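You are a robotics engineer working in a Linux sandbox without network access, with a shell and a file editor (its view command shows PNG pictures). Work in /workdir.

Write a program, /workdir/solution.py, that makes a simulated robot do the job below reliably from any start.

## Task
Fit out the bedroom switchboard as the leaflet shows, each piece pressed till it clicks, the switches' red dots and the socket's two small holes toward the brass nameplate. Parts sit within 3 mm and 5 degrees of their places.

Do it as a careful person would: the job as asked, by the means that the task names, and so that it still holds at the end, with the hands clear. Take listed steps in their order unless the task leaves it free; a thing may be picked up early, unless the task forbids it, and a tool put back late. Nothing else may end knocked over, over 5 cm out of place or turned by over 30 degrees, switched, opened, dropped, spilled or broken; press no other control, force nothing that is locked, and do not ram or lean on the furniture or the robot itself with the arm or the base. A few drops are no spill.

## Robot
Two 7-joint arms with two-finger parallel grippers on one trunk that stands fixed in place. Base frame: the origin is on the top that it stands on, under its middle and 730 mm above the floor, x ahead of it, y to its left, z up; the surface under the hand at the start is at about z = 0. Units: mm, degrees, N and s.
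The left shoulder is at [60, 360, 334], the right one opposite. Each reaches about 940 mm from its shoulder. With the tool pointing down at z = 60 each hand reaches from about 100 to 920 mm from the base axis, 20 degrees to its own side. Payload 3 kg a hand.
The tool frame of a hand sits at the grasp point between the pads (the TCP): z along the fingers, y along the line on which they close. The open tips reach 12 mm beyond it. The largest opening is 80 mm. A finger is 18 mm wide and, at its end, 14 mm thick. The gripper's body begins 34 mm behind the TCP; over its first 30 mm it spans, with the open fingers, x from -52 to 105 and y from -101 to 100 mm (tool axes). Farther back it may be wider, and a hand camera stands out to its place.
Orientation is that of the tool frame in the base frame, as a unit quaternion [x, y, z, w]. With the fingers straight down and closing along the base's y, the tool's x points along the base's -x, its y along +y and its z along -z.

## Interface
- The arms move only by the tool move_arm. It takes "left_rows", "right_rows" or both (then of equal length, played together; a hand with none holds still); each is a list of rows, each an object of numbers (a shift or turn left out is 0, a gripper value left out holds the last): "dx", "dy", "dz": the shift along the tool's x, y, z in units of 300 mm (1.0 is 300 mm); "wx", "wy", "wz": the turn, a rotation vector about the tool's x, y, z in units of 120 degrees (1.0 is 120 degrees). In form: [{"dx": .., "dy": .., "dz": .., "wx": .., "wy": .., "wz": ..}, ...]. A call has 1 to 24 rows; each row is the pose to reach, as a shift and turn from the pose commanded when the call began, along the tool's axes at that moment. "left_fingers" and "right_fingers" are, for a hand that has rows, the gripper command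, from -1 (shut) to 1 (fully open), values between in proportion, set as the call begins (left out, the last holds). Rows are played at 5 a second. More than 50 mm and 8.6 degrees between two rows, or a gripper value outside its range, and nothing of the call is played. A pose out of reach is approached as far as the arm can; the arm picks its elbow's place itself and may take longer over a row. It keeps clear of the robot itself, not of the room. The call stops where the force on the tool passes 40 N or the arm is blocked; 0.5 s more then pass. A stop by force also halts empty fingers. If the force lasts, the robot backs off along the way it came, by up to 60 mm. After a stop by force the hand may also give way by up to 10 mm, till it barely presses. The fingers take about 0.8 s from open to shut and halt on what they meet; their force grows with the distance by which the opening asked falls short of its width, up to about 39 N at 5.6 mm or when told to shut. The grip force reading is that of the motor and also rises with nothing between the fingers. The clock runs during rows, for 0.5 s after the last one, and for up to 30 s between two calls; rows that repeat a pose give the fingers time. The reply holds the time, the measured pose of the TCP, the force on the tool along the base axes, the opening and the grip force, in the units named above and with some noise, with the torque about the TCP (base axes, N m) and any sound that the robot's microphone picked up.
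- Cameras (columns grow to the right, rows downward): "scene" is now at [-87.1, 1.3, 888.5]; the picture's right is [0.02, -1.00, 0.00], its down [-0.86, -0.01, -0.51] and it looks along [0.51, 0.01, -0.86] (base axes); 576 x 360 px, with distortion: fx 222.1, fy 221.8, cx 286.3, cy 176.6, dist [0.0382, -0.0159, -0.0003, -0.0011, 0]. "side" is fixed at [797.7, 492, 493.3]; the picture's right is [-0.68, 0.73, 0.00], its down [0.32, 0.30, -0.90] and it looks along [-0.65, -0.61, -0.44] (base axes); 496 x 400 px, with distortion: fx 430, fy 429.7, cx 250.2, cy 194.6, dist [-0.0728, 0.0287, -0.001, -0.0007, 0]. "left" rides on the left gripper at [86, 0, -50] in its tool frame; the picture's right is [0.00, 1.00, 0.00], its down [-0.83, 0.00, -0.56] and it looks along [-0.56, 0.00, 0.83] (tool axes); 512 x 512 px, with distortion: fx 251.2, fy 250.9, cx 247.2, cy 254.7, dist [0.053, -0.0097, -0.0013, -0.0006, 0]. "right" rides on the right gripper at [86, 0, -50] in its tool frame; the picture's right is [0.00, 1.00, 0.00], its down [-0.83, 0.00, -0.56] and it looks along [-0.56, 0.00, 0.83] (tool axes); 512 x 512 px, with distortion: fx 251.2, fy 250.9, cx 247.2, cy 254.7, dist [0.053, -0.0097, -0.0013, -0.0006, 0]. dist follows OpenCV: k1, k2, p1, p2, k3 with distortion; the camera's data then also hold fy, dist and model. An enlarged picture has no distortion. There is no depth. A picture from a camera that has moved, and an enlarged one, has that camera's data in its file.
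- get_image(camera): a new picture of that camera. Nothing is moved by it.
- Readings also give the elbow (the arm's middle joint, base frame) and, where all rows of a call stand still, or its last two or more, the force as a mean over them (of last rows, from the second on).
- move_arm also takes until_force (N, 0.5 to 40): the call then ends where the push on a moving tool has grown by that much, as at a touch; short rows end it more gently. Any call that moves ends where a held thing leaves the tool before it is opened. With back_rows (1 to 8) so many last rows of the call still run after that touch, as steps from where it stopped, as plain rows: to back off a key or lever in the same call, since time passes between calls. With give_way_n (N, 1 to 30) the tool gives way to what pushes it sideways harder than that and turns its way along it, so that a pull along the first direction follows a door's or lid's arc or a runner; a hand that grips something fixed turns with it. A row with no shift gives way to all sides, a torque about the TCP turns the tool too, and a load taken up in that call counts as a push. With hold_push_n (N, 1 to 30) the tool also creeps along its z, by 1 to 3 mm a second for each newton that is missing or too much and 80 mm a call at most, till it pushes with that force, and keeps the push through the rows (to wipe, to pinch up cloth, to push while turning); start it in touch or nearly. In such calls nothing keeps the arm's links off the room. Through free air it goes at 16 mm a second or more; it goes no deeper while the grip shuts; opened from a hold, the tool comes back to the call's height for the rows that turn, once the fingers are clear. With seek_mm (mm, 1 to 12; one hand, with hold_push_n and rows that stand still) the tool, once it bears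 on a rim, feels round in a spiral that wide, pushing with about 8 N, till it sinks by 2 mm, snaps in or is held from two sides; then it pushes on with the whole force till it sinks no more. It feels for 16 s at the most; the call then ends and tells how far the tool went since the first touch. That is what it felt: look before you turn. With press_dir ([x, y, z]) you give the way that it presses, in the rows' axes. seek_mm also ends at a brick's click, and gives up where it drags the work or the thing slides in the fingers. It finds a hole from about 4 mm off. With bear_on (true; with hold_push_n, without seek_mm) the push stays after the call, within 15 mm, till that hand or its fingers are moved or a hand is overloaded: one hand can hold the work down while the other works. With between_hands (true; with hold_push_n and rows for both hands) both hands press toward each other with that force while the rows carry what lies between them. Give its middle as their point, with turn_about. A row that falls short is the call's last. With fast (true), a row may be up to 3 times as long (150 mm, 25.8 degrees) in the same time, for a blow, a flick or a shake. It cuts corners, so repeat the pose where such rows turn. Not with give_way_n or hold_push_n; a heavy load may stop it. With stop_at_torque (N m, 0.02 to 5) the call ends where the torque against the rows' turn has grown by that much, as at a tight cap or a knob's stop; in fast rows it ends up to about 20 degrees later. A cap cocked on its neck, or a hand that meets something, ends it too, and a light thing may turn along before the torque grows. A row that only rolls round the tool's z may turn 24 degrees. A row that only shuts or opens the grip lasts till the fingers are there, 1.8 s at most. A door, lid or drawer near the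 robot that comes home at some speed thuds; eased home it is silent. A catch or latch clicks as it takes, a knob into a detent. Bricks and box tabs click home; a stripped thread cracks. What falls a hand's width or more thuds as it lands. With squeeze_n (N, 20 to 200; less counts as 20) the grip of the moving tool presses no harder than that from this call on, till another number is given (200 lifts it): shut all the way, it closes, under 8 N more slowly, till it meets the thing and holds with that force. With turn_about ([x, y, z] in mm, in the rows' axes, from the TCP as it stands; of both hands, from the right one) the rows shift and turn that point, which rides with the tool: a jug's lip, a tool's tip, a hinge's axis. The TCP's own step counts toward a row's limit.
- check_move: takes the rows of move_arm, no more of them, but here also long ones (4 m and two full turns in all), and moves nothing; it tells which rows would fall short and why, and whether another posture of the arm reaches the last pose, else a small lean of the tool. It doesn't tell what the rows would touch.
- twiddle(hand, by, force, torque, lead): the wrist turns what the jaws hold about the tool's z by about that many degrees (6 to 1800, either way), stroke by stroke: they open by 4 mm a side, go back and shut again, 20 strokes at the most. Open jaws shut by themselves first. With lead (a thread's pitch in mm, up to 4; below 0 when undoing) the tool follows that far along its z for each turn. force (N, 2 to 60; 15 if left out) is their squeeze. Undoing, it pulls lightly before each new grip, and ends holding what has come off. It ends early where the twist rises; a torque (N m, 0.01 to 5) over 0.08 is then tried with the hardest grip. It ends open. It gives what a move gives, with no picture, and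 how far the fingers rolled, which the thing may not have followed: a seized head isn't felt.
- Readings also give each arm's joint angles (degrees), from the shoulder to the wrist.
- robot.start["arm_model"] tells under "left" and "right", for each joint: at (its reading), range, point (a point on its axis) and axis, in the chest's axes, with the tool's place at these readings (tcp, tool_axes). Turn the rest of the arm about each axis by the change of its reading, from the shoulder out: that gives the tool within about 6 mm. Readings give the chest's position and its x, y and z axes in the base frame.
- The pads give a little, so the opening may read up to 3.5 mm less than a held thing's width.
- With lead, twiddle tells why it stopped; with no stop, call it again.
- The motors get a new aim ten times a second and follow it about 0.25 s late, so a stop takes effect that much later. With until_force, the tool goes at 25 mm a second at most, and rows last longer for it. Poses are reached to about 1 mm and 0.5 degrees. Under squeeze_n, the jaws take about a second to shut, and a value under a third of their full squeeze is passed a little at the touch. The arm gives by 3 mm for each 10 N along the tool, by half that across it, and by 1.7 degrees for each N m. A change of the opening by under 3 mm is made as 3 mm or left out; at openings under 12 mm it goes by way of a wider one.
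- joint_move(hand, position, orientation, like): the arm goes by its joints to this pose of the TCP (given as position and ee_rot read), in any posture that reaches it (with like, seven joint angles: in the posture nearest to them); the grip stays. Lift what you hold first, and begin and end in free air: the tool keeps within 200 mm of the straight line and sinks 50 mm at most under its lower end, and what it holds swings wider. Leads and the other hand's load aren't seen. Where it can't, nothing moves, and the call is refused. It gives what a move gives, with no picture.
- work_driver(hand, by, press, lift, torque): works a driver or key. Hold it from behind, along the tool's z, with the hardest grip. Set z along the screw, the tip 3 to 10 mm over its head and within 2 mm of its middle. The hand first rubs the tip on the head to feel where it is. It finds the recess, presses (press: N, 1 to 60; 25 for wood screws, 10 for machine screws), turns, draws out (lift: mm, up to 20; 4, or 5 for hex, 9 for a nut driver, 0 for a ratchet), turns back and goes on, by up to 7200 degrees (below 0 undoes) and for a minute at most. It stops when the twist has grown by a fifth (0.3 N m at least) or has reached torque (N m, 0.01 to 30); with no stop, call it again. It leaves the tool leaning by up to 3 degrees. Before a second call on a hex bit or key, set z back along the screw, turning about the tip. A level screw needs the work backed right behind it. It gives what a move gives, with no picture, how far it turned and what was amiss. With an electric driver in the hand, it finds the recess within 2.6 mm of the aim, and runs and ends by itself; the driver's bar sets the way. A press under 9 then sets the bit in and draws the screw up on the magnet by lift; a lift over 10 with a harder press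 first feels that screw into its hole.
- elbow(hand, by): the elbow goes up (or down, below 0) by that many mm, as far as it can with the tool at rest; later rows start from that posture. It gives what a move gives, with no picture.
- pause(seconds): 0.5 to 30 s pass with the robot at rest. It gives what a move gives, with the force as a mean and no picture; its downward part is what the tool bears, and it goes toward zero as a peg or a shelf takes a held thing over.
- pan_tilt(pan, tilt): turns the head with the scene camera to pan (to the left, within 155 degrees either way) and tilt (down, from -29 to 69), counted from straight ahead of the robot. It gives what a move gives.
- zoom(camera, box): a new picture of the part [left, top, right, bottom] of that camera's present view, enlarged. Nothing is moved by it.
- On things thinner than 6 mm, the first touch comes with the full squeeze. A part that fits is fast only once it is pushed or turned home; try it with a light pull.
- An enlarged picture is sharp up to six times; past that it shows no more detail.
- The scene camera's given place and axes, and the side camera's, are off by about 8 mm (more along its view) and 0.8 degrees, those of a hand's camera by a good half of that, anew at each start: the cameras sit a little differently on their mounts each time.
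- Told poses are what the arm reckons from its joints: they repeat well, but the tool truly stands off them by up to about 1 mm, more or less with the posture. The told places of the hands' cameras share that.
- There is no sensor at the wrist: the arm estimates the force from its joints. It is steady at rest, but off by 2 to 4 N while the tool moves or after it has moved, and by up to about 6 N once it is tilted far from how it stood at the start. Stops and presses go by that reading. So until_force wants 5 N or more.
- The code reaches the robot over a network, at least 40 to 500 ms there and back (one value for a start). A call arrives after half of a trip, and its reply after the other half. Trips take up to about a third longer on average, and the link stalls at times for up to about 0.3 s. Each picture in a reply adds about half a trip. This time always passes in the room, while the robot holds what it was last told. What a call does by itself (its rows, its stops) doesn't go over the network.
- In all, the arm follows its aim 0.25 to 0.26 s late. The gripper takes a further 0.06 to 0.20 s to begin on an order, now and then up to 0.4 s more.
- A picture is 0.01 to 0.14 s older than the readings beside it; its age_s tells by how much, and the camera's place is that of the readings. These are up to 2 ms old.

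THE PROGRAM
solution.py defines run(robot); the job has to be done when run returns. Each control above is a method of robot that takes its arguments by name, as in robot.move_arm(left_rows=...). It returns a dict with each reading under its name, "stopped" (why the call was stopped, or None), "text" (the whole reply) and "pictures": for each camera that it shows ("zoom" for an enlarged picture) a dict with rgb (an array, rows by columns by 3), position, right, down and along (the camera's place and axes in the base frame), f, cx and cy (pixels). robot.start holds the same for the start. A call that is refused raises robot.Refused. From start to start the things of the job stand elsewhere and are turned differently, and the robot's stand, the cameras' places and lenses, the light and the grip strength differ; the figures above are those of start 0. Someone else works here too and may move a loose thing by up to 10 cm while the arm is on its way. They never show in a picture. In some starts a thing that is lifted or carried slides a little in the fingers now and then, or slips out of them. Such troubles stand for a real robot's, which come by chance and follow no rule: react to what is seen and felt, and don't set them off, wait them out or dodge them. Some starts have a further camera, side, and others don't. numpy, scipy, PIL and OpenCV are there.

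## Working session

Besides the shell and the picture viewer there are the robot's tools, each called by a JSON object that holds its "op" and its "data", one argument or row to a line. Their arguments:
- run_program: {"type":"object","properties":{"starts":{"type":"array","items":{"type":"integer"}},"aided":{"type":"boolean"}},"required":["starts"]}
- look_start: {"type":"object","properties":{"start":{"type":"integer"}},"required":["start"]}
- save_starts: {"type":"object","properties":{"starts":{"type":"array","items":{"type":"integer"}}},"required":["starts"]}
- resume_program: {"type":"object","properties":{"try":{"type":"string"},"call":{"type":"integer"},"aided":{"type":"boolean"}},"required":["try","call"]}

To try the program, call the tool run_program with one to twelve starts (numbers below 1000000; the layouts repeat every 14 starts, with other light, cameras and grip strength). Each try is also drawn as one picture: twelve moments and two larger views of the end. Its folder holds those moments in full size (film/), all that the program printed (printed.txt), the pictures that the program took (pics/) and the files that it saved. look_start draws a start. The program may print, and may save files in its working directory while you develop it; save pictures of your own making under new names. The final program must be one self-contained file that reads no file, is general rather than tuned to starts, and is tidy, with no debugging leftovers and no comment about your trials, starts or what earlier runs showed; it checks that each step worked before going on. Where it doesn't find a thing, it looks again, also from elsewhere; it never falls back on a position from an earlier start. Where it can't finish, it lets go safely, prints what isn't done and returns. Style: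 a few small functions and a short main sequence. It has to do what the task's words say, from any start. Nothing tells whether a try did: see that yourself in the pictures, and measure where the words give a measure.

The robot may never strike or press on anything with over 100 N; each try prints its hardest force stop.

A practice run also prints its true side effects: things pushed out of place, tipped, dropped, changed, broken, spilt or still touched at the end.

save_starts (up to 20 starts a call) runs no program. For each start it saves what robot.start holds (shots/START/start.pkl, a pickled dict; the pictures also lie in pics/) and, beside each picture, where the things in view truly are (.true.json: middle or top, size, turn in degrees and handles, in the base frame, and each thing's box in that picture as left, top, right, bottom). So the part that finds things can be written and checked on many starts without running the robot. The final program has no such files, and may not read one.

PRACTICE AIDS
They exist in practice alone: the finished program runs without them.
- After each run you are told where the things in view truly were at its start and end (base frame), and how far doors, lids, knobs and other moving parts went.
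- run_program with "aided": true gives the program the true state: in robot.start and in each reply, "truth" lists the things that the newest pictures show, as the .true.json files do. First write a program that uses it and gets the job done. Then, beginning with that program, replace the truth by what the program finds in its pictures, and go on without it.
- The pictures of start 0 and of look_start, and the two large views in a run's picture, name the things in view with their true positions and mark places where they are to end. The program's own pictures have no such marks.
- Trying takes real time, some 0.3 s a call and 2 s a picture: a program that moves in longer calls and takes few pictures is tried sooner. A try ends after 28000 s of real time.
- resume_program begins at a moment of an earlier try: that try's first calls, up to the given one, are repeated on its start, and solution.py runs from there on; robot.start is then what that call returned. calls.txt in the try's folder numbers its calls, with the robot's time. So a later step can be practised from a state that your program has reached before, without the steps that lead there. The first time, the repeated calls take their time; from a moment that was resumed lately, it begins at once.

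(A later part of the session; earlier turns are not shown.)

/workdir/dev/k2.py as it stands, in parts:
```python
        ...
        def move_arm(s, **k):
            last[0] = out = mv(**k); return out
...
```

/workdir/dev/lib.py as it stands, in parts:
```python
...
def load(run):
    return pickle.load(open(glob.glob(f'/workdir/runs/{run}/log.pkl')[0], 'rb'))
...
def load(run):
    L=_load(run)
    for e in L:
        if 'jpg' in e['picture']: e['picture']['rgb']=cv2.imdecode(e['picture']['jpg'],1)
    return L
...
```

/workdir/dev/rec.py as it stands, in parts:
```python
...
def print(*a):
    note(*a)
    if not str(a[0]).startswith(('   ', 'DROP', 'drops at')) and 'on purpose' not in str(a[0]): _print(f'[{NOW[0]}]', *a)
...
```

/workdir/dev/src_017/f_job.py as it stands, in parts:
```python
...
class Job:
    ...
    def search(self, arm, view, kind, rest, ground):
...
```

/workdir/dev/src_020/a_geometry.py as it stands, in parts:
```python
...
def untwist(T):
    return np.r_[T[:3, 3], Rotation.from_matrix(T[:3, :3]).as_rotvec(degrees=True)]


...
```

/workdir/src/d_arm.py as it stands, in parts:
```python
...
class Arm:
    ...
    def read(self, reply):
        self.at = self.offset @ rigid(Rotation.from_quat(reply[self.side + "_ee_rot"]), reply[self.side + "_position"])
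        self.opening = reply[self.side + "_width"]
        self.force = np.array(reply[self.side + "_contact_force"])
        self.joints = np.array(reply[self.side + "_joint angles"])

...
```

```bash
cd /workdir; grep -n -B12 -A8 "limit" runs/021_start55/trace.txt | cut -c1-260; echo; for s in 45 49 52 53; do echo == $s; grep -B4 "did not get" runs/021_start$s/trace.txt | cut -c1-330; done
```

```text
203-[398 t710]   v121 pick/look frame sure 0.94 moved [ 0.1 -0.2 -0.  -0.  -0.  -0. ] at [ 312.6 -223.6   16.1] 0.5
204-[401 t714]   v122 pick/look frame sure 0.92 moved [ 0.1 -0.1  0.   0.2  0.  -0.1] at [ 312.6 -223.3   16.2] 0.5
205-[403 t719]   v123 line_up/look frame sure 0.90 moved [0.3 0.  0.2 0.  0.2 0.1] at [216.3  20.1  89. ] -101.8
206-[403 t719]   v123 line_up/look board7 sure 0.84 moved [-0.2 -0.6  0.1 -0.  -0.1  0.1] at [215.2  19.6   0.1] -101.3
207-[406 t723]   v124 line_up/look frame sure 0.90 moved [-0.  -0.2 -0.1 -0.  -0.   0.1] at [215.4  19.5  68.4] -101.7
208-[406 t723]   v124 line_up/look board7 sure 0.87 moved [ 0.2  0.1  0.  -0.1 -0.1 -0. ] at [215.2  19.3   0.2] -101.3
209-[409 t727]    entry [-0.3 -0.2 14.  -0.   0.1  0.1]
210-[410 t730]    in [ 0.2  0.3  2.5  0.1  0.2 -0.1]
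211-[411 t731]    press 1.3 [ 0.4 -0.2  0. ] False
212-[412 t732]    press 0.6 [-1.8  2.   9.2] False
213-[413 t733]     stopped:  | heard: snap [221.3, 46.8, 64.5] [-9.4, 11.0, 33.2] 59.3
214-[413 t733]    press -0.3 [-9.4 11.  33.2] True
215:[414 t735]     stopped: row 1 (left hand): the force on the tool passed its limit at 147 N (the readings are from after the stop) | heard: pop [219.1, 46.4, 65.7] [0.8, 0.3, 1.5] 59.3
216-[417 t738]   v125 press/look board7 sure 0.93 moved [ 0.  -1.5  0.1  0.   0.1  0.3] at [213.7  19.7   0.3] -101.0
217-[417 t738]   v125 press/look frame sure 0.81 moved [0.1 0.2 0.3 0.2 0.4 0.1] at [214.1  19.9  52.6] -100.9
218-[417 t738]   v125 press/look frame sure 0.82 moved [0.1 0.2 0.5 0.1 0.3 0.1] at [214.1  19.8  52.8] -100.9
219-[417 t738]    seated [-0.2  0.1  0.5 -0.3  0.   0.1] 0.8223140495867769
220-[417 t738] MOVE knob [ 253.4 -318.     6.9] left w29.7 yaw -149 lean 0 -> seat 109 lean -0 tilt 0>0 0s [59 17] [-58 -40]
221-[421 t743]   v126 pick/look knob sure 0.99 moved [-0.4 -1.1  0.9 -0.   0.   0.1] at [ 253.  -319.1    7.7] 1.1
222-[423 t746]   v127 pick/look knob sure 0.84 moved [ 0.3  0.3  0.7 -0.1  0.1  0.1] at [ 253.3 -318.8    8.4] 1.1
223-[423 t746]   v127 pick/look knob sure 0.83 moved [ 0.2  0.2 -2.5 -0.1  0.   0.1] at [ 253.2 -318.9   22.2] 1.1

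== 45
[51 t126]   v25 pick/look socket sure 1.00 moved [ 1.   0.8 -1.2 -0.  -0.1  0.6] at [288.8 263.1   8.1] -88.8
[53 t129]   v26 pick/look socket sure 1.00 moved [-0.  -0.1 -0.3 -0.1 -0.   0. ] at [288.7 263.    7.8] -88.8
[56 t132]   v27 pick/look socket sure 1.00 moved [ 0.1  0.2  0.2 -0.  -0.   0.2] at [288.7 262.6   7.9] -88.9
[57 t134]     stopped: row 5 (right hand): the held thing left the tool | heard: None [273.1, 206.3, 134.8] [1.0, -0.5, 1.0] 34.4
[57 t134] Setback: the right hand did not get where it was sent.
--
[132 t276]   v53 pick/look socket sure 1.00 moved [ 0.2 -0.5 -0.1  0.  -0.1  0. ] at [345.  -60.4   0.2] 10.3
[134 t279]   v54 pick/look socket sure 1.00 moved [-0.  -0.1  0.1  0.  -0.1 -0. ] at [344.9 -60.5   0.3] 10.3
[137 t282]   v55 pick/look socket sure 1.00 moved [-0.1 -0.5 -0.1 -0.  -0.   0.6] at [345.  -61.2   0.3] 9.8
[138 t284]     stopped: row 5 (left hand): the held thing left the tool | heard: None [329.9, -58.0, 134.2] [0.1, -1.6, 0.6] 2.1
[138 t284] Setback: the left hand did not get where it was sent.
--
[398 t712]   v119 pick/look switch sure 1.00 moved [ 0.2 -1.1 -0.7 -0.   0.   0.5] at [203.4 280.1   8. ] -88.9
[400 t715]   v120 pick/look switch sure 0.94 moved [ 0.   0.1  0.  -0.1 -0.  -0. ] at [203.4 280.2   8. ] -88.9
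[403 t718]   v121 pick/look switch sure 0.92 moved [-0.1  0.4  0.  -0.1  0.   0.1] at [203.4 279.4   7.9] -88.9
[404 t720]     stopped: row 8 (right hand): the held thing left the tool | heard: thud [296.1, 259.1, 182.5] [0.6, -0.5, 1.3] 0.0
[404 t720] Setback: the right hand did not get where it was sent.
== 49
[126 t257]   v54 pick/look regulator sure 0.99 moved [ 0.4  0.   0.7  0.1 -0.   0.1] at [294.3 155.2   8.4] 89.8
[128 t260]   v55 pick/look regulator sure 0.99 moved [ 0.1  0.  -0.  -0.1  0.  -0.1] at [294.4 155.2   8.4] 89.7
[131 t264]   v56 pick/look regulator sure 0.98 moved [ 0.1 -0.3 -0.1  0.1  0.2  0.3] at [293.6 155.3   8.5] 89.4
[132 t265]     stopped: row 6 (left hand): the held thing left the tool | heard: None [290.5, 114.3, 149.9] [0.9, -0.2, -0.9] 2.9
[132 t265] Setback: the left hand did not get where it was sent.
--
[168 t325]   v73 pick/look regulator sure 0.85 moved [ 0.2  0.4 -0.3  0.5  0.4  0. ] at [322.   87.1   6.4] 131.0
[168 t325]   v73 pick/look regulator sure 0.85 moved [-0.1  0.7 -0.5  0.8  0.7  0.1] at [321.7  87.3   6.3] -137.5
[171 t328]   v74 pick/look regulator sure 0.89 moved [-0.1 -0.3  0.2 -0.1  0.1  0.2] at [321.3  86.8   6.3] 131.2
[172 t330]     stopped: row 4 (left hand): the held thing left the tool | heard: None [322.4, 64.9, 142.8] [0.2, -0.3, -0.8] 10.3
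[172 t330] Setback: the left hand did not get where it was sent.
--
[208 t402]   v90 pick/look regulator sure 0.98 moved [ 0.5  0.2  1.1  0.1 -0.7  1.2] at [335.   56.4  18.5] -113.6
[210 t405]   v91 pick/look regulator sure 0.96 moved [0.  0.2 0.2 0.3 0.2 0.2] at [335.   56.6  18.7] -112.5
[218 t413]   v92 pick/look regulator sure 0.90 moved [ 0.3  0.2  0.2  0.   0.3 -0.4] at [335.   57.5  18.7] -112.4
[219 t419]     stopped: row 24 (right hand): the held thing left the tool | heard: thud [343.0, -50.7, 122.9] [0.0, 0.0, 1.2] 0.0
[219 t419] Setback: the right hand did not get where it was sent.
== 52
[80 t176]   v31 pick/look regulator sure 1.00 moved [-0.1 -0.6 -0.1 -0.  -0.  -0.1] at [289.4 224.    8.4] 97.8
[82 t180]   v32 pick/look regulator sure 1.00 moved [-0.   0.3 -0.4  0.1 -0.1 -0.1] at [289.4 224.3   8.1] 97.7
[85 t183]   v33 pick/look regulator sure 0.89 moved [-0.3  0.4 -0.5  0.   0.2 -0. ] at [288.7 224.3   8.4] 97.4
[86 t185]     stopped: row 5 (right hand): the held thing left the tool | heard: None [285.9, 242.1, 145.9] [0.5, 1.0, 2.5] 18.7
[86 t185] Setback: the right hand did not get where it was sent.
== 53
[50 t132]   v24 pick/look socket sure 1.00 moved [-0.1  0.5 -0.9  0.  -0.1 -0.2] at [288.9 282.6   8.4] -94.8
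[52 t136]   v25 pick/look socket sure 1.00 moved [-0.2 -0.1 -0.3  0.  -0.2  0. ] at [288.7 282.5   8.2] -94.8
[55 t140]   v26 pick/look socket sure 1.00 moved [-0.2 -0.1 -0.3  0.1 -0.1  0.1] at [288.9 282.6   8.4] -94.8
[56 t142]     stopped: row 4 (right hand): the held thing left the tool | heard: None [283.4, 258.6, 134.4] [-1.2, 0.9, 1.0] 0.0
[56 t142] Setback: the right hand did not get where it was sent.
--
[294 t548]   v93 pick/look switch sure 1.00 moved [-0.8 -0.2 -0.1  0.   0.1 -0.4] at [190.4 238.6   8.3] -94.3
[296 t551]   v94 pick/look switch sure 0.93 moved [ 0.1  0.3 -0.3  0.   0.2 -0. ] at [190.6 238.9   8. ] -94.3
[299 t555]   v95 pick/look switch sure 0.81 moved [-0.  -0.  -0.2 -0.2  0.   0.3] at [190.3 238.8   8.1] -94.5
[300 t558]     stopped: row 8 (right hand): the held thing left the tool | heard: thud [288.5, 203.0, 183.0] [-1.2, 1.9, 0.3] 0.0
[300 t558] Setback: the right hand did not get where it was sent.
```

```bash
cd /workdir; sed -n 409,419p runs/021_start55/calls.txt | cut -c1-400; python3 - <<'EOF'
exec(open('/workdir/dev/lib.py').read())
ERR,SN=pickle.load(open('runs/021_start55/state.pkl','rb'))
for e in ERR:
    if 409<=e['call']<=416: print(e['call'],e['why'],e['n'],'before',e['before'][:3,3],'aim',e['aim'][:3,3],'at',e['at'][:3,3],'rot',untwist(inv(e['before'])@e['at'])[3:],e['force'],e['options'])
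EOF
grep -h "MOVE frame" runs/021_start*/trace.txt | cut -c1-160; grep -l "pop" runs/*/trace.txt; ls runs/021_start55/film; grep -h "DROP" runs/021_*/trace.txt
```

```text
409 727.4 s move_arm
410 729.5 s move_arm
411 730.7 s move_arm
412 732.0 s move_arm
413 733.3 s move_arm
414 735.0 s move_arm
415 736.9 s move_arm
416 738.4 s move_arm
417 738.6 s zoom
418 739.1 s check_move
419 742.6 s move_arm
409 settle/glide 2 before [221.16  45.43  79.42] aim [221.19  45.88  79.49] at [221.16  46.63  79.62] rot [-0.09 -0.03  0.21] [ 0.8 -0.3  0.2] {}
410 feel/glide 7 before [221.16  46.63  79.62] aim [221.16  46.63  68.13] at [221.46  46.03  68.22] rot [-0.19  0.17  0.42] [0.3 0.1 0.5] {'until_force': 10}
411 insert/press 3 before [221.46  46.03  68.22] aim [221.46  46.03  66.22] at [221.46  46.33  66.92] rot [-0.36  0.02  0.42] [ 0.4 -0.2  0. ] {}
412 insert/press 3 before [221.46  46.03  66.22] aim [221.46  46.03  64.22] at [221.56  45.73  66.22] rot [-0.2   0.01  0.58] [-1.8  2.   9.2] {}
413 insert/press 3 before [221.46  46.03  64.22] aim [221.46  46.03  62.22] at [221.36  46.43  65.32] rot [-0.44  0.11  0.26] [-9.4 11.  33.2] {}
414 insert/press 1 before [221.46  46.03  62.22] aim [219.16  46.03  66.52] at [219.16  46.03  66.52] rot [-0.48  0.52  0.26] [0.8 0.3 1.5] {}
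415 grip/<genexpr> 5 before [219.16  46.03  66.52] aim [219.16  46.03  66.52] at [219.16  46.13  65.52] rot [-0.09 -0.07 -0.09] [ 0.1 -0.1  1. ] {}
416 release/glide 4 before [219.16  46.03  66.52] aim [219.16  46.03 111.52] at [218.66  46.73 110.32] rot [-0.  0.  0.] [ 0.1 -0.1 -0.7] {}
[495 t904] MOVE frame [ 314.2 -335.2   15.2] left w60 yaw -172 lean 0 -> seat 100 lean 0 tilt 0>0 0s [16 -9] [-28 -15]
[408 t764] MOVE frame [ 318.9 -340.5   15.6] left w60 yaw 179 lean 0 -> seat -92 lean 0 tilt 0>0 0s [17 -9] [-13  -6]
[442 t962] MOVE frame [ 316.9 -349.8   15.1] left w60 yaw 171 lean 0 -> seat -90 lean 0 tilt 0>0 0s [13 -8] [-26 -13]
[260 t453] MOVE frame [ 298.  -395.2   15.8] right w60 yaw 8 lean 22 -> seat 100 lean 22 tilt 0>0 0s [ 71 -67] [-32 -18]
[301 t568] MOVE frame [ 340.2 -343.4   12.3] left w60 yaw -146 lean 0 -> seat 100 lean -0 tilt 9>0 0s [-28 -15] [-10 -12]
[469 t801] MOVE frame [ 309.3 -331.6   15.9] left w60 yaw 175 lean 0 -> seat 99 lean -0 tilt 0>0 0s [118  48] [16  9]
[423 t769] MOVE frame [ 329.3 -333.7   15.8] left w60 yaw 165 lean 0 -> seat -89 lean 0 tilt 0>0 0s [-14   8] [6 3]
[349 t726] MOVE frame [ 299.6 -325.2   15.6] left w60 yaw -177 lean 0 -> seat -94 lean 0 tilt 0>0 0s [ 37 -23] [22 12]
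[338 t586] MOVE frame [ 334.  -253.4   15.6] left w60 yaw 172 lean -0 -> seat -90 lean 0 tilt 0>0 0s [ 45 -20] [30 16]
[385 t711] MOVE frame [ 274.  -203.5   12.1] left w60 yaw -176 lean -0 -> seat -90 lean -0 tilt 9>0 0s [35  4] [26 14]
[560 t1178] MOVE frame [ 302.4 -229.3   16. ] left w60 yaw 174 lean -0 -> seat -94 lean -0 tilt 0>0 0s [-36 -20] [35 -5]
[392 t701] MOVE frame [ 312.3 -222.4   15.4] left w60 yaw 0 lean -0 -> seat -101 lean 0 tilt 0>0 0s [ 55 -15] [-58 -40]
runs/018_start37/trace.txt
runs/021_start55/trace.txt
00_0s.png
01_35s.png
02_76s.png
03_106s.png
04_139s.png
05_176s.png
06_263s.png
07_330s.png
08_411s.png
09_516s.png
10_710s.png
11_831s.png
[196 t339] DROP switch [376.5 258.9 135.4] row 3 of 11
[535 t961] DROP knob [ 271.1 -441.9  135.3] row 3 of 39
[57 t146] DROP socket [295.1 294.  135.8] row 3 of 14
[124 t279] DROP indicator [366.8 253.8 134.7] row 3 of 13
[274 t482] DROP (moved) frame [ 343.7 -341.1   16.2] 33.604976368814235
[65 t160] DROP socket [295.1 254.7 135.3] row 3 of 15
[67 t168] DROP socket [288.1 283.5 136.1] row 3 of 15
[389 t793] DROP knob [ 247.  -430.1  135. ] row 3 of 33
[349 t605] DROP (moved) frame [ 270.2 -205.6   15.6] -176.9501025032405
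[182 t300] DROP switch [254.9 109.6 135.8] row 8 of 12
[61 t145] DROP socket [287.5 372.1 135.2] row 3 of 15
```

```bash
cd /workdir; grep -B5 -A5 "pop" runs/018_start37/trace.txt | cut -c1-220; python3 - <<'EOF'
exec(open('/workdir/dev/lib.py').read())
import os
# how the relief move after a click behaves: hand height before/after, force before/after
for d in sorted(glob.glob('runs/021_*')):
    ERR,SN=pickle.load(open(d+'/state.pkl','rb')); out=[]
    for p,e in zip(ERR,ERR[1:]):
        if e['why']=='insert/press' and e['n']==1 and 'press' in p['why']:
            out.append(f"{p['force'][2]:.0f}>{e['force'][2]:.0f}({(p['at']-p['aim'])[2,3]:.1f},{(e['at']-p['at'])[2,3]:.1f})")
    print(d[-2:],' '.join(out))
EOF
```

```text
[187 t571]   v87 pick/look socket sure 0.89 moved [ 0.1 -0.1  0.  -0.1  0.1 -0. ] at [203.2 -41.3  32.4] 86.9
[187 t571]   v87 pick/look socket sure 0.20 moved [-0.3 -0.1  0.2 -0.1  0.2  0.1] at [202.7 -41.3  32.5] 177.0
[187 t571]   v87 pick/look socket sure 0.20 moved [ 0.1 -0.1  0.  -0.1  0.2 -0. ] at [203.2 -41.3  32.4] -93.1
[187 t571]   v87 pick/look socket sure 0.20 moved [-0.3 -0.1  0.2 -0.   0.2 -0.1] at [202.7 -41.3  32.5] -3.1
[190 t576]   v88 pick/look socket sure 0.90 moved [ 0.2  0.1  0.5  0.   0.1 -0.4] at [203.  -41.1  32.5] 87.0
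[191 t582]     stopped: row 23 (left hand): the held thing left the tool | heard: pop [214.7, -45.3, 139.6] [1.4, 0.4, 1.5] 0.0
[191 t582] Setback: the left hand did not get where it was sent.
[198 t598]   v90 survey/find_board board0 sure 0.74 moved [ 0.1 -0.   0.   0.  -0.  -0.1] at [557.9 375.    0.1] 66.9
[198 t598]   v90 survey/find_board board0 sure 0.42 moved [ 0.1 -0.1  0.   0.  -0.  -0.1] at [557.9 375.    0.1] -113.1
[244 t988] SURVEY [] missing ['socket']
[244 t988] Setback: no socket was found.
44 26>2(7.5,0.0) 24>2(3.3,0.1) 15>0(5.1,-0.8) 12>-1(4.3,0.0) 16>3(6.1,0.0) 14>0(4.3,-0.2)
45 24>0(9.6,0.0) 23>-0(9.7,0.0) 10>-2(3.1,-0.3) 16>1(6.1,0.0) 11>0(4.2,0.0) 8>8(0.8,-0.2) 11>0(4.2,0.0) 17>-1(7.2,0.0) 20>1(4.4,0.1) 16>2(5.0,0.0)
46 19>-2(5.6,-0.1) 17>3(5.4,0.0) 12>-0(3.8,0.0) 15>1(5.8,0.0) 8>-4(3.5,-0.1) 10>1(3.4,-0.3) 13>13(0.2,0.0) 15>3(4.0,0.1) 23>0(9.4,0.0) 19>-1(5.3,0.0)
47 25>3(3.6,0.0) 21>2(8.5,0.0) 10>1(3.3,-0.7) 13>2(4.5,0.0) 15>3(4.4,0.0) 12>-0(4.6,-0.5) 12>2(4.3,0.0) 22>2(7.8,0.1) 24>1(9.8,0.0) -6>-0(0.0,-0.1) 2>1(0.0,0.0)
48 18>4(1.4,0.0) 17>-1(8.0,0.0) 9>9(0.1,-0.1) 9>9(0.2,0.0) 8>8(0.6,0.0) 10>0(4.4,0.0) 8>-2(4.2,0.0) 10>-0(4.1,0.0) 24>4(5.5,0.1) 18>2(4.8,0.0)
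49 15>1(2.1,0.0) 17>-0(7.1,0.0) 9>-4(3.0,-0.2) 8>-1(2.9,-0.4) 8>-4(4.1,-0.3) 9>1(3.5,-0.3) 13>-2(4.9,-0.6) 15>1(6.9,0.0) 17>1(6.4,0.0) 14>0(2.3,0.0)
50 20>1(7.2,0.0) 25>1(9.8,0.0) 11>-3(4.6,0.1) 14>8(1.9,0.0) 13>10(1.2,0.0) 16>-0(6.1,0.0) 10>-4(4.5,-0.3) 19>-0(5.3,0.1) 16>1(3.2,0.0) 17>1(5.1,0.0)
51 15>8(1.4,0.0) 20>1(8.1,0.0) 14>3(4.2,0.0) 16>2(6.2,0.0) 13>-0(4.1,0.0) 16>1(5.6,0.0) 12>-2(4.8,-0.7) 18>0(5.7,0.0) 23>1(5.7,0.1) 19>1(6.7,0.0)
52 17>4(3.5,0.0) 14>6(1.2,0.0) 16>-2(5.7,-0.4) 15>-2(4.8,0.0) 13>3(2.6,0.0) 16>-1(5.4,-0.9) 14>-2(4.9,0.0) 21>1(5.8,0.0) 21>1(6.0,0.1) 17>5(3.4,0.0)
53 14>-1(3.4,0.0) 25>0(10.2,0.0) 10>-1(3.2,-0.5) 13>-2(5.4,-1.3) 11>0(4.3,0.0) 2>-4(2.6,-0.1)
54 15>-2(4.9,0.0) 13>-5(3.6,0.2) 8>1(2.8,0.0) 14>2(4.5,0.0) 11>-2(4.6,-0.4) 12>2(4.2,0.0) 11>-4(4.5,-0.2) 18>3(5.5,0.0) 20>3(6.0,0.1) 28>-4(5.0,0.2)
55 24>1(3.6,0.0) 19>-6(4.1,0.1) 10>-3(4.2,0.0) 10>-4(4.6,0.0) 10>-4(3.4,-0.1) 14>1(4.3,0.0) 14>0(4.9,0.0) 33>2(3.1,1.2) 19>1(5.8,0.1) 12>9(0.8,0.0)
```

View /workdir/runs/021_start55/film.png

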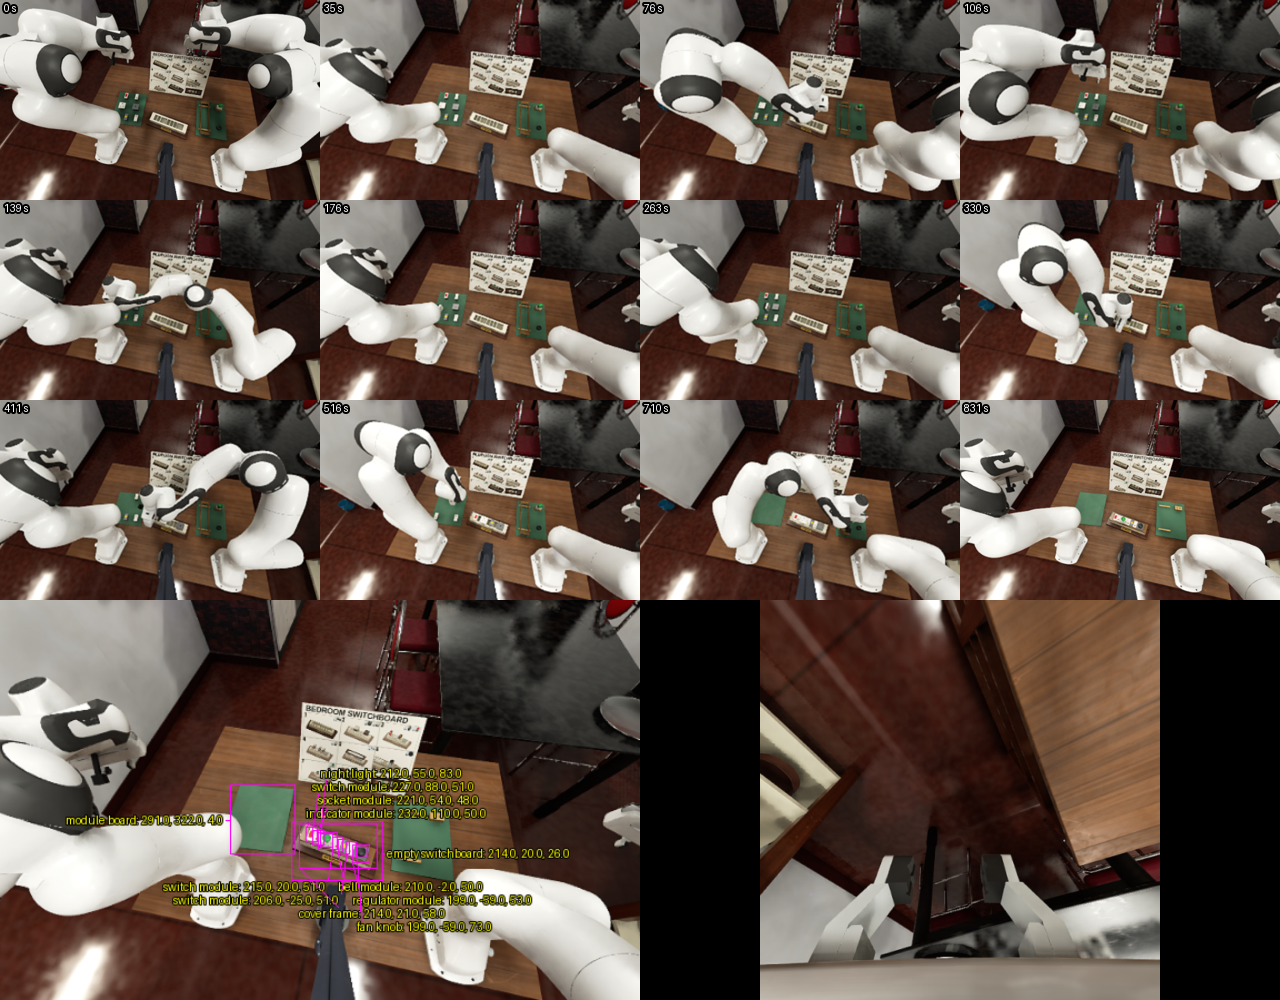

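```bash
cd /workdir; python3 - <<'EOF'
import re,glob,numpy as np
from collections import defaultdict
R=defaultdict(list)
for f in sorted(glob.glob('runs/0*/trace.txt')):
    kind=None; mv=None
    for l in open(f):
        m=re.search(r'MOVE (\w+)',l)
        if m: kind=m.group(1); mv=l
        m=re.search(r'heard: (\w+) \[(.*?)\] \[(.*?)\] ([\d.]+)',l)
        if m and m.group(1) in('snap','click') and kind:
            p=np.array(eval(m.group(2))); F=np.array(eval(m.group(3)))
            R[kind].append((round(float(np.hypot(*F[:2])),1),float(F[2]),float(p[2]),float(m.group(4)),f[5:16],re.search(r'(left|right).*lean -?\d+ ',mv).group(0)[:60]))
for k,v in R.items():
    a=np.array([x[:3] for x in v]); print(k,len(v),'lateral pct',np.percentile(a[:,0],[50,90,100]),'Fz',np.percentile(a[:,1],[50,90,100]),'z',np.percentile(a[:,2],[0,10,50,90]))
for x in sorted(R['frame'])[::-1][:10]: print(x)
print(sorted(x[2] for x in R['frame']))
EOF
```

```text
socket 42 lateral pct [6.05 7.2  8.  ] Fz [18.4  24.27 25.5 ] z [64.7  65.21 65.8  68.48]
regulator 39 lateral pct [ 7.9   9.88 11.3 ] Fz [20.5  23.54 25.1 ] z [64.7  65.2  66.3  70.84]
indicator 36 lateral pct [4.3  5.95 6.2 ] Fz [12.5  16.15 18.5 ] z [65.1  65.45 66.1  67.25]
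bell 31 lateral pct [4.5 7.6 7.9] Fz [13.6 16.6 21.7] z [65.  65.3 65.8 67.5]
switch 89 lateral pct [4.2  6.54 8.4 ] Fz [12.4  15.76 20.9 ] z [64.8  65.48 66.2  67.42]
frame 26 lateral pct [ 5.65  9.7  14.5 ] Fz [17.95 21.8  33.2 ] z [64.4  64.5  65.05 66.6 ]
knob 26 lateral pct [ 4.75  7.7  10.1 ] Fz [19.35 23.35 26.5 ] z [76.6 77.8 80.2 80.9]
light 22 lateral pct [ 5.2   8.37 13.2 ] Fz [16.65 20.19 28.2 ] z [83.6  84.22 85.2  85.99]
(14.5, 33.2, 64.5, 59.3, '021_start55', 'left w60 yaw 0 lean -0 -> seat -101 lean 0 ')
(10.4, 21.5, 65.0, 59.2, '021_start47', 'left w60 yaw 171 lean 0 -> seat -90 lean 0 ')
(10.3, 18.6, 64.4, 59.2, '021_start50', 'left w60 yaw 165 lean 0 -> seat -89 lean 0 ')
(9.1, 19.5, 65.5, 59.0, '015_start0/', 'left w60 yaw -175 lean 0 ')
(8.6, 21.3, 64.5, 59.0, '016_start0/', 'left w60 yaw -175 lean -0 ')
(6.8, 22.1, 64.5, 59.3, '017_start25', 'left w60 yaw -170 lean 0 ')
(6.7, 17.9, 70.9, 58.8, '018_start34', 'right w60 yaw 8 lean 30 -> seat 99 lean 30 ')
(6.7, 16.3, 65.4, 59.1, '017_start23', 'left w60 yaw -178 lean 0 ')
(6.6, 18.1, 64.9, 59.4, '021_start54', 'left w60 yaw 174 lean -0 -> seat -94 lean -0 ')
(6.4, 23.1, 65.0, 59.4, '020_start41', 'left w60 yaw 1 lean 0 -> seat -101 lean -0 ')
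[64.4, 64.5, 64.5, 64.5, 64.7, 64.7, 64.7, 64.8, 64.8, 64.9, 65.0, 65.0, 65.0, 65.1, 65.1, 65.2, 65.2, 65.3, 65.3, 65.4, 65.5, 65.6, 66.3, 66.9, 68.0, 70.9]
```

```bash
cd /workdir; cat > solution.py <<'EOF'
def run(robot):
    def show(tag, r):
        print(tag, r['time'], r['left_position'], r['left_contact_force'], r['left_moment'], r['left_width'], r['left_finger_force'], r.get('heard'), r['stopped'])
    def go(*dz, **k):
        r = robot.move_arm(left_rows=[dict(dz=d / 300) for d in dz], **k); show(dz, r); return r
    show('start', robot.start)
    go(1, 2, 2, left_fingers=-1)
    go(-3.1, left_fingers=-1)
    for _ in range(3): show('pause', robot.pause(seconds=0.5))
EOF
```

```text
(no output)
```

{"op": "resume_program", "data": {
  "try": "021_start55",
  "call": 412,
  "aided": true
}}

```text
start 55: the program ran to its end; ended at 739 s after 5 calls; force stops 1, the hardest at 147 N; side effects: sb cover is still touched; picture: runs/022_start55/film.png
truly, at the start (base frame, mm): empty switchboard middle [216.0, 21.0, 26.0], turned -101.0 degrees; indicator module middle [373.0, 368.0, 26.0], turned -86.0 degrees; bell module middle [206.0, 316.0, 26.0], turned -86.0 degrees; socket module middle [287.0, 372.0, 24.0], turned -86.0 degrees; regulator module middle [294.0, 272.0, 29.0], turned -86.0 degrees; switch module middle [201.0, 386.0, 27.0], turned -86.0 degrees; switch module middle [211.0, 246.0, 27.0], turned 94.0 degrees; switch module middle [378.0, 288.0, 27.0], turned -86.0 degrees; cover frame middle [313.0, -223.0, 21.0], turned 1.0 degrees; fan knob middle [254.0, -318.0, 17.0], turned -89.0 degrees; night light middle [399.0, -317.0, 45.0], turned -89.0 degrees; switchboard leaflet middle [570.0, 6.0, 133.0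], turned -90.0 degrees; module board middle [291.0, 322.0, 4.0], turned -86.0 degrees
truly, at the end (base frame, mm): empty switchboard middle [214.0, 20.0, 26.0], turned -101.0 degrees; indicator module middle [232.0, 110.0, 50.0], turned 79.0 degrees; bell module middle [210.0, -3.0, 50.0], turned 79.0 degrees; socket module middle [221.0, 54.0, 48.0], turned -101.0 degrees; regulator module middle [199.0, -59.0, 53.0], turned -101.0 degrees; switch module middle [206.0, -25.0, 51.0], turned -101.0 degrees; switch module middle [215.0, 20.0, 51.0], turned -101.0 degrees; switch module middle [228.0, 88.0, 51.0], turned -101.0 degrees; cover frame middle [214.0, 20.0, 58.0], turned -101.0 degrees; fan knob middle [254.0, -318.0, 17.0], turned -89.0 degrees; night light middle [399.0, -317.0, 45.0], turned -89.0 degrees; module board middle [291.0, 322.0, 4.0], turned -86.0 degrees; cover board middle [313.0, -268.0, 13.0], turned -89.0 degrees; switchboard leaflet middle [570.0, 6.0, 133.0], turned -90.0 degrees
start 732.0 [221.2, 46.1, 65.2] [-1.8, 2.0, 9.2] [0.04, -0.05, -0.15] 59.3 37.0 None None
(1, 2, 2) 733.3 [221.4, 47.0, 64.5] [-9.4, 11.0, 33.2] [0.31, -1.09, 0.33] 59.3 37.0 snap None
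(-3.1,) 735.0 [219.2, 46.3, 65.7] [0.8, 0.3, 1.5] [0.19, 0.07, -0.15] 59.3 36.9 pop stopped in row 1 (left hand): the force on the tool passed its limit at 147 N (the readings are from after the stop); the commanded pose is now the measured one
pause 736.2 [219.2, 46.4, 65.3] [-0.8, 1.8, 8.9] [0.12, -0.19, 0.12] 59.3 37.3 None None
pause 737.4 [219.1, 46.7, 65.3] [-1.0, 3.3, 10.1] [0.15, 0.12, 0.05] 59.3 37.2 None None
pause 738.6 [219.2, 47.0, 65.6] [0.5, 0.1, -0.4] [0.03, 0.13, -0.01] 59.3 36.9 None None
```

```bash
cd /workdir; cat > solution.py <<'EOF'
def run(robot):
    def show(tag, r):
        print(tag, r['time'], r['left_position'], r['left_ee_rot'], r['left_contact_force'], r['left_moment'], r['left_width'], r.get('heard'), (r['stopped'] or '')[:80])
    def go(*dz, **k):
        r = robot.move_arm(left_rows=[dict(dz=d / 300) for d in dz], **k); show(dz, r); return r
    show('start', robot.start)
    go(1, 2, 2, left_fingers=-1)
    for _ in range(8): show('pause', robot.pause(seconds=0.5))
    robot.zoom(camera='left', box=[100, 150, 400, 450])
EOF
```

```text
(no output)
```

{"op": "resume_program", "data": {
  "try": "021_start55",
  "call": 412,
  "aided": true
}}

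```text
start 55: the program ran to its end; ended at 744 s after 10 calls; force stops 1, the hardest at 147 N; side effects: sb cover is still touched; picture: runs/023_start55/film.png
truly, at the start (base frame, mm): empty switchboard middle [216.0, 21.0, 26.0], turned -101.0 degrees; indicator module middle [373.0, 368.0, 26.0], turned -86.0 degrees; bell module middle [206.0, 316.0, 26.0], turned -86.0 degrees; socket module middle [287.0, 372.0, 24.0], turned -86.0 degrees; regulator module middle [294.0, 272.0, 29.0], turned -86.0 degrees; switch module middle [201.0, 386.0, 27.0], turned -86.0 degrees; switch module middle [211.0, 246.0, 27.0], turned 94.0 degrees; switch module middle [378.0, 288.0, 27.0], turned -86.0 degrees; cover frame middle [313.0, -223.0, 21.0], turned 1.0 degrees; fan knob middle [254.0, -318.0, 17.0], turned -89.0 degrees; night light middle [399.0, -317.0, 45.0], turned -89.0 degrees; switchboard leaflet middle [570.0, 6.0, 133.0], turned -90.0 degrees; module board middle [291.0, 322.0, 4.0], turned -86.0 degrees
truly, at the end (base frame, mm): empty switchboard middle [214.0, 20.0, 26.0], turned -101.0 degrees; indicator module middle [232.0, 110.0, 50.0], turned 79.0 degrees; bell module middle [210.0, -3.0, 50.0], turned 79.0 degrees; socket module middle [221.0, 54.0, 48.0], turned -101.0 degrees; regulator module middle [199.0, -59.0, 53.0], turned -101.0 degrees; switch module middle [206.0, -25.0, 51.0], turned -101.0 degrees; switch module middle [215.0, 20.0, 51.0], turned -101.0 degrees; switch module middle [228.0, 88.0, 51.0], turned -101.0 degrees; cover frame middle [214.0, 20.0, 58.0], turned -101.0 degrees; fan knob middle [254.0, -318.0, 17.0], turned -89.0 degrees; night light middle [399.0, -317.0, 45.0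], turned -89.0 degrees; module board middle [291.0, 322.0, 4.0], turned -86.0 degrees; cover board middle [313.0, -268.0, 13.0], turned -89.0 degrees; switchboard leaflet middle [570.0, 6.0, 133.0], turned -90.0 degrees
start 732.0 [221.2, 46.1, 65.2] [0.775, 0.632, -0.006, 0.002] [-1.8, 2.0, 9.2] [0.04, -0.05, -0.15] 59.3 None 
(1, 2, 2) 733.3 [221.4, 47.0, 64.5] [0.773, 0.634, -0.003, 0.003] [-9.4, 11.0, 33.2] [0.31, -1.09, 0.33] 59.3 snap 
pause 735.0 [219.2, 46.3, 65.7] [0.773, 0.634, -0.001, 0.001] [0.8, 0.3, 1.5] [0.19, 0.07, -0.15] 59.3 pop stopped (left hand): the force on the tool passed its limit at 147 N (the readin
pause 736.2 [219.2, 46.4, 65.3] [0.773, 0.634, -0.002, 0.0] [-0.8, 1.8, 8.9] [0.12, -0.19, 0.12] 59.3 None 
pause 737.4 [219.1, 46.7, 65.3] [0.773, 0.634, -0.001, 0.001] [-1.0, 3.3, 10.1] [0.15, 0.12, 0.05] 59.3 None 
pause 738.6 [219.2, 47.2, 65.4] [0.773, 0.635, -0.001, 0.001] [0.5, 0.1, -0.4] [0.03, 0.13, -0.01] 59.3 None 
pause 739.8 [219.3, 46.9, 65.2] [0.773, 0.635, -0.002, 0.0] [-0.1, 0.7, 6.1] [0.17, -0.09, 0.13] 59.3 None 
pause 741.0 [219.2, 47.0, 65.1] [0.773, 0.634, -0.001, 0.001] [-2.4, 3.7, 11.5] [0.21, 0.0, -0.02] 59.3 None 
pause 742.1 [219.3, 47.1, 65.4] [0.773, 0.635, -0.001, 0.001] [-0.1, 0.5, -0.5] [0.12, 0.04, -0.1] 59.3 None 
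pause 743.4 [219.2, 47.2, 65.3] [0.773, 0.634, -0.001, 0.001] [-0.2, 0.4, 2.3] [0.28, 0.1, -0.08] 59.3 None
```

```bash
cd /workdir; ls runs/023_start55/pics; cat > solution.py <<'EOF'
def run(robot):
    def show(tag, r):
        print(tag, r['time'], r['left_position'], r['left_contact_force'], r['left_moment'], r['left_width'], r.get('heard'), (r['stopped'] or '')[:80])
    def go(*dz, **k):
        r = robot.move_arm(left_rows=[dict(dz=d / 300) for d in dz], **k); show(dz, r); return r
    show('start', robot.start)
    for _ in range(4): show('pause', robot.pause(seconds=0.5))
    for _ in range(6):
        if go(0.5, 1, left_fingers=-1).get('heard'): break
    for _ in range(10): show('pause', robot.pause(seconds=0.5))
EOF
```

```text
470_zoom.json
470_zoom.png
```

{"op": "resume_program", "data": {
  "try": "021_start55",
  "call": 412,
  "aided": true
}}

```text
start 55: the program ran to its end; ended at 753 s after 15 calls; force stops 9, the hardest at 80 N; side effects: sb cover is still touched; picture: runs/024_start55/film.png
truly, at the start (base frame, mm): empty switchboard middle [216.0, 21.0, 26.0], turned -101.0 degrees; indicator module middle [373.0, 368.0, 26.0], turned -86.0 degrees; bell module middle [206.0, 316.0, 26.0], turned -86.0 degrees; socket module middle [287.0, 372.0, 24.0], turned -86.0 degrees; regulator module middle [294.0, 272.0, 29.0], turned -86.0 degrees; switch module middle [201.0, 386.0, 27.0], turned -86.0 degrees; switch module middle [211.0, 246.0, 27.0], turned 94.0 degrees; switch module middle [378.0, 288.0, 27.0], turned -86.0 degrees; cover frame middle [313.0, -223.0, 21.0], turned 1.0 degrees; fan knob middle [254.0, -318.0, 17.0], turned -89.0 degrees; night light middle [399.0, -317.0, 45.0], turned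 -89.0 degrees; switchboard leaflet middle [570.0, 6.0, 133.0], turned -90.0 degrees; module board middle [291.0, 322.0, 4.0], turned -86.0 degrees
truly, at the end (base frame, mm): empty switchboard middle [211.0, 21.0, 26.0], turned -101.0 degrees; indicator module middle [228.0, 111.0, 50.0], turned 80.0 degrees; bell module middle [207.0, -2.0, 50.0], turned 79.0 degrees; socket module middle [218.0, 55.0, 49.0], turned -100.0 degrees; regulator module middle [197.0, -58.0, 54.0], turned -100.0 degrees; switch module middle [203.0, -24.0, 52.0], turned -101.0 degrees; switch module middle [212.0, 21.0, 51.0], turned -100.0 degrees; switch module middle [224.0, 89.0, 51.0], turned -101.0 degrees; cover frame middle [211.0, 21.0, 57.0], turned -101.0 degrees; fan knob middle [254.0, -318.0, 17.0], turned -89.0 degrees; night light middle [399.0, -317.0, 45.0], turned -89.0 degrees; module board middle [291.0, 322.0, 4.0], turned -86.0 degrees; cover board middle [313.0, -268.0, 13.0], turned -89.0 degrees; switchboard leaflet middle [570.0, 6.0, 133.0], turned -90.0 degrees
start 732.0 [221.2, 46.1, 65.2] [-1.8, 2.0, 9.2] [0.04, -0.05, -0.15] 59.3 None 
pause 733.2 [221.2, 46.4, 65.6] [0.4, 0.7, 2.7] [-0.04, 0.13, -0.06] 59.3 None 
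pause 734.4 [221.2, 46.1, 65.2] [-2.1, 1.9, 9.7] [0.22, -0.24, -0.19] 59.3 None 
pause 735.6 [221.2, 46.1, 65.4] [-2.1, 4.9, 14.1] [0.04, -0.03, -0.16] 59.3 None 
pause 736.8 [221.3, 46.3, 65.4] [-0.3, 1.2, 7.2] [0.15, -0.06, -0.13] 59.3 None 
(0.5, 1) 737.9 [221.4, 47.0, 64.6] [-4.2, 9.3, 17.6] [0.16, -0.5, -0.22] 59.3 snap 
pause 738.9 [220.3, 47.6, 65.3] [1.2, 0.6, -6.1] [0.33, 0.15, -0.04] 59.3 None stopped (left hand): the force on the tool passed its limit at 80 N (the reading
pause 741.4 [219.8, 47.1, 64.4] [-0.1, 0.4, -2.9] [0.3, 0.03, -0.26] 59.3 None 
pause 742.4 [219.5, 47.3, 64.3] [-1.6, 0.5, -6.3] [0.18, -0.18, -0.07] 59.3 None stopped (left hand): the force on the tool passed its limit at 43 N (the reading
pause 744.0 [219.4, 47.1, 64.6] [0.4, 1.2, -4.9] [-0.18, 0.29, -0.1] 59.3 None stopped (left hand): the force on the tool passed its limit at 43 N (the reading
pause 745.3 [218.9, 47.2, 64.6] [0.6, -0.4, -6.7] [0.14, 0.1, -0.07] 59.3 None stopped (left hand): the force on the tool passed its limit at 64 N (the reading
pause 746.2 [218.7, 47.5, 64.4] [-7.3, 8.2, 19.8] [-0.21, -0.3, -0.01] 59.3 None stopped (left hand): the force on the tool passed its limit at 64 N (the reading
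pause 747.7 [218.4, 47.8, 64.7] [0.8, 1.9, -6.8] [-0.07, -0.13, -0.08] 59.3 None stopped (left hand): the force on the tool passed its limit at 54 N (the reading
pause 748.4 [217.7, 47.5, 64.4] [-7.2, 9.0, 18.1] [-0.37, -0.36, 0.03] 59.3 None stopped (left hand): the force on the tool passed its limit at 55 N (the reading
pause 749.7 [217.0, 47.6, 64.4] [0.3, 1.7, -5.0] [-0.16, 0.04, 0.01] 59.3 None stopped (left hand): the force on the tool passed its limit at 49 N (the reading
pause 751.8 [215.8, 47.2, 64.5] [-7.0, 7.7, 24.8] [0.5, 0.01, 0.14] 59.3 None stopped (left hand): the force on the tool passed its limit at 53 N (the reading
```

View /workdir/runs/024_start55/film.png

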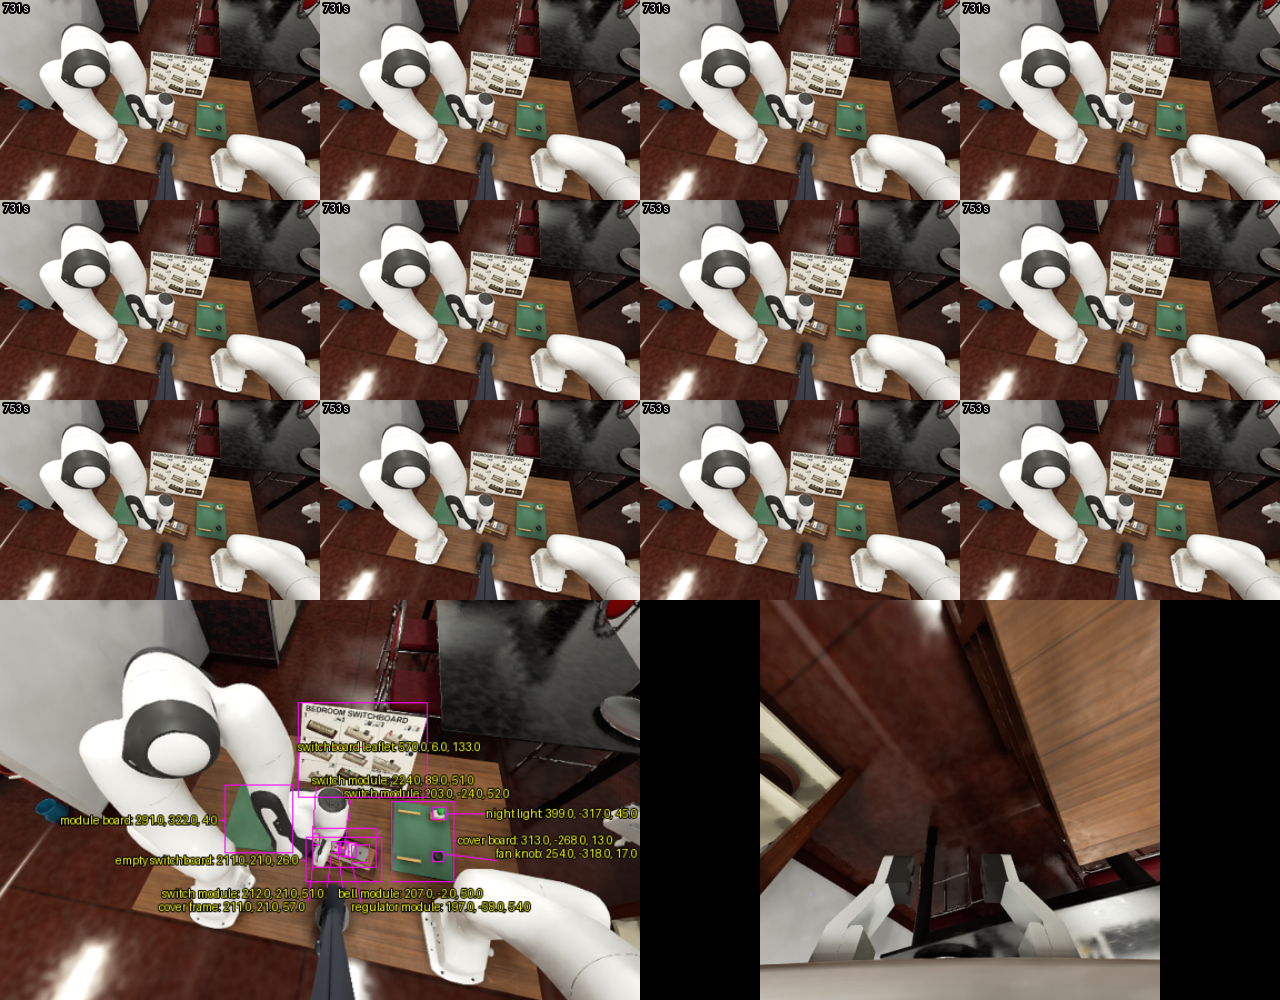

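View /workdir/runs/023_start55/pics/470_zoom.png

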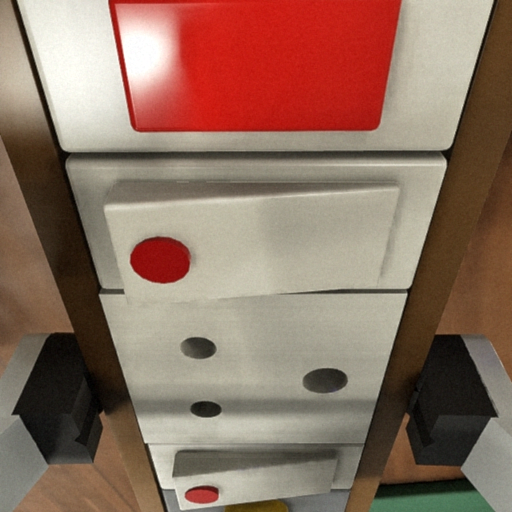

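```bash
cd /workdir; cat > solution.py <<'EOF'
def run(robot):
    def show(tag, r):
        print(tag, r['time'], r['left_position'], r['left_contact_force'], r['left_joint angles'], r['left_width'], r.get('heard'), (r['stopped'] or '')[45:80])
    def go(*dz, **k):
        r = robot.move_arm(left_rows=[dict(dz=d / 300) for d in dz], **k); show(dz, r); return r
    show('start', robot.start)
    go(-3, -3)
    for _ in range(4): show('pause', robot.pause(seconds=0.5))
    go(3, 3)
    go(0, 0, 0, 0, left_fingers=0.85)
    for _ in range(3): show('pause', robot.pause(seconds=0.5))
    go(-6, -12, -16, -16); go(0, 0, 0, 0, left_fingers=0.225)
    go(4, 7, 7)
    for _ in range(8):
        if go(1, 2, 2).get('heard'): break
    for _ in range(8): show('pause', robot.pause(seconds=0.5))
    go(-20, -40)
EOF
```

```text
(no output)
```

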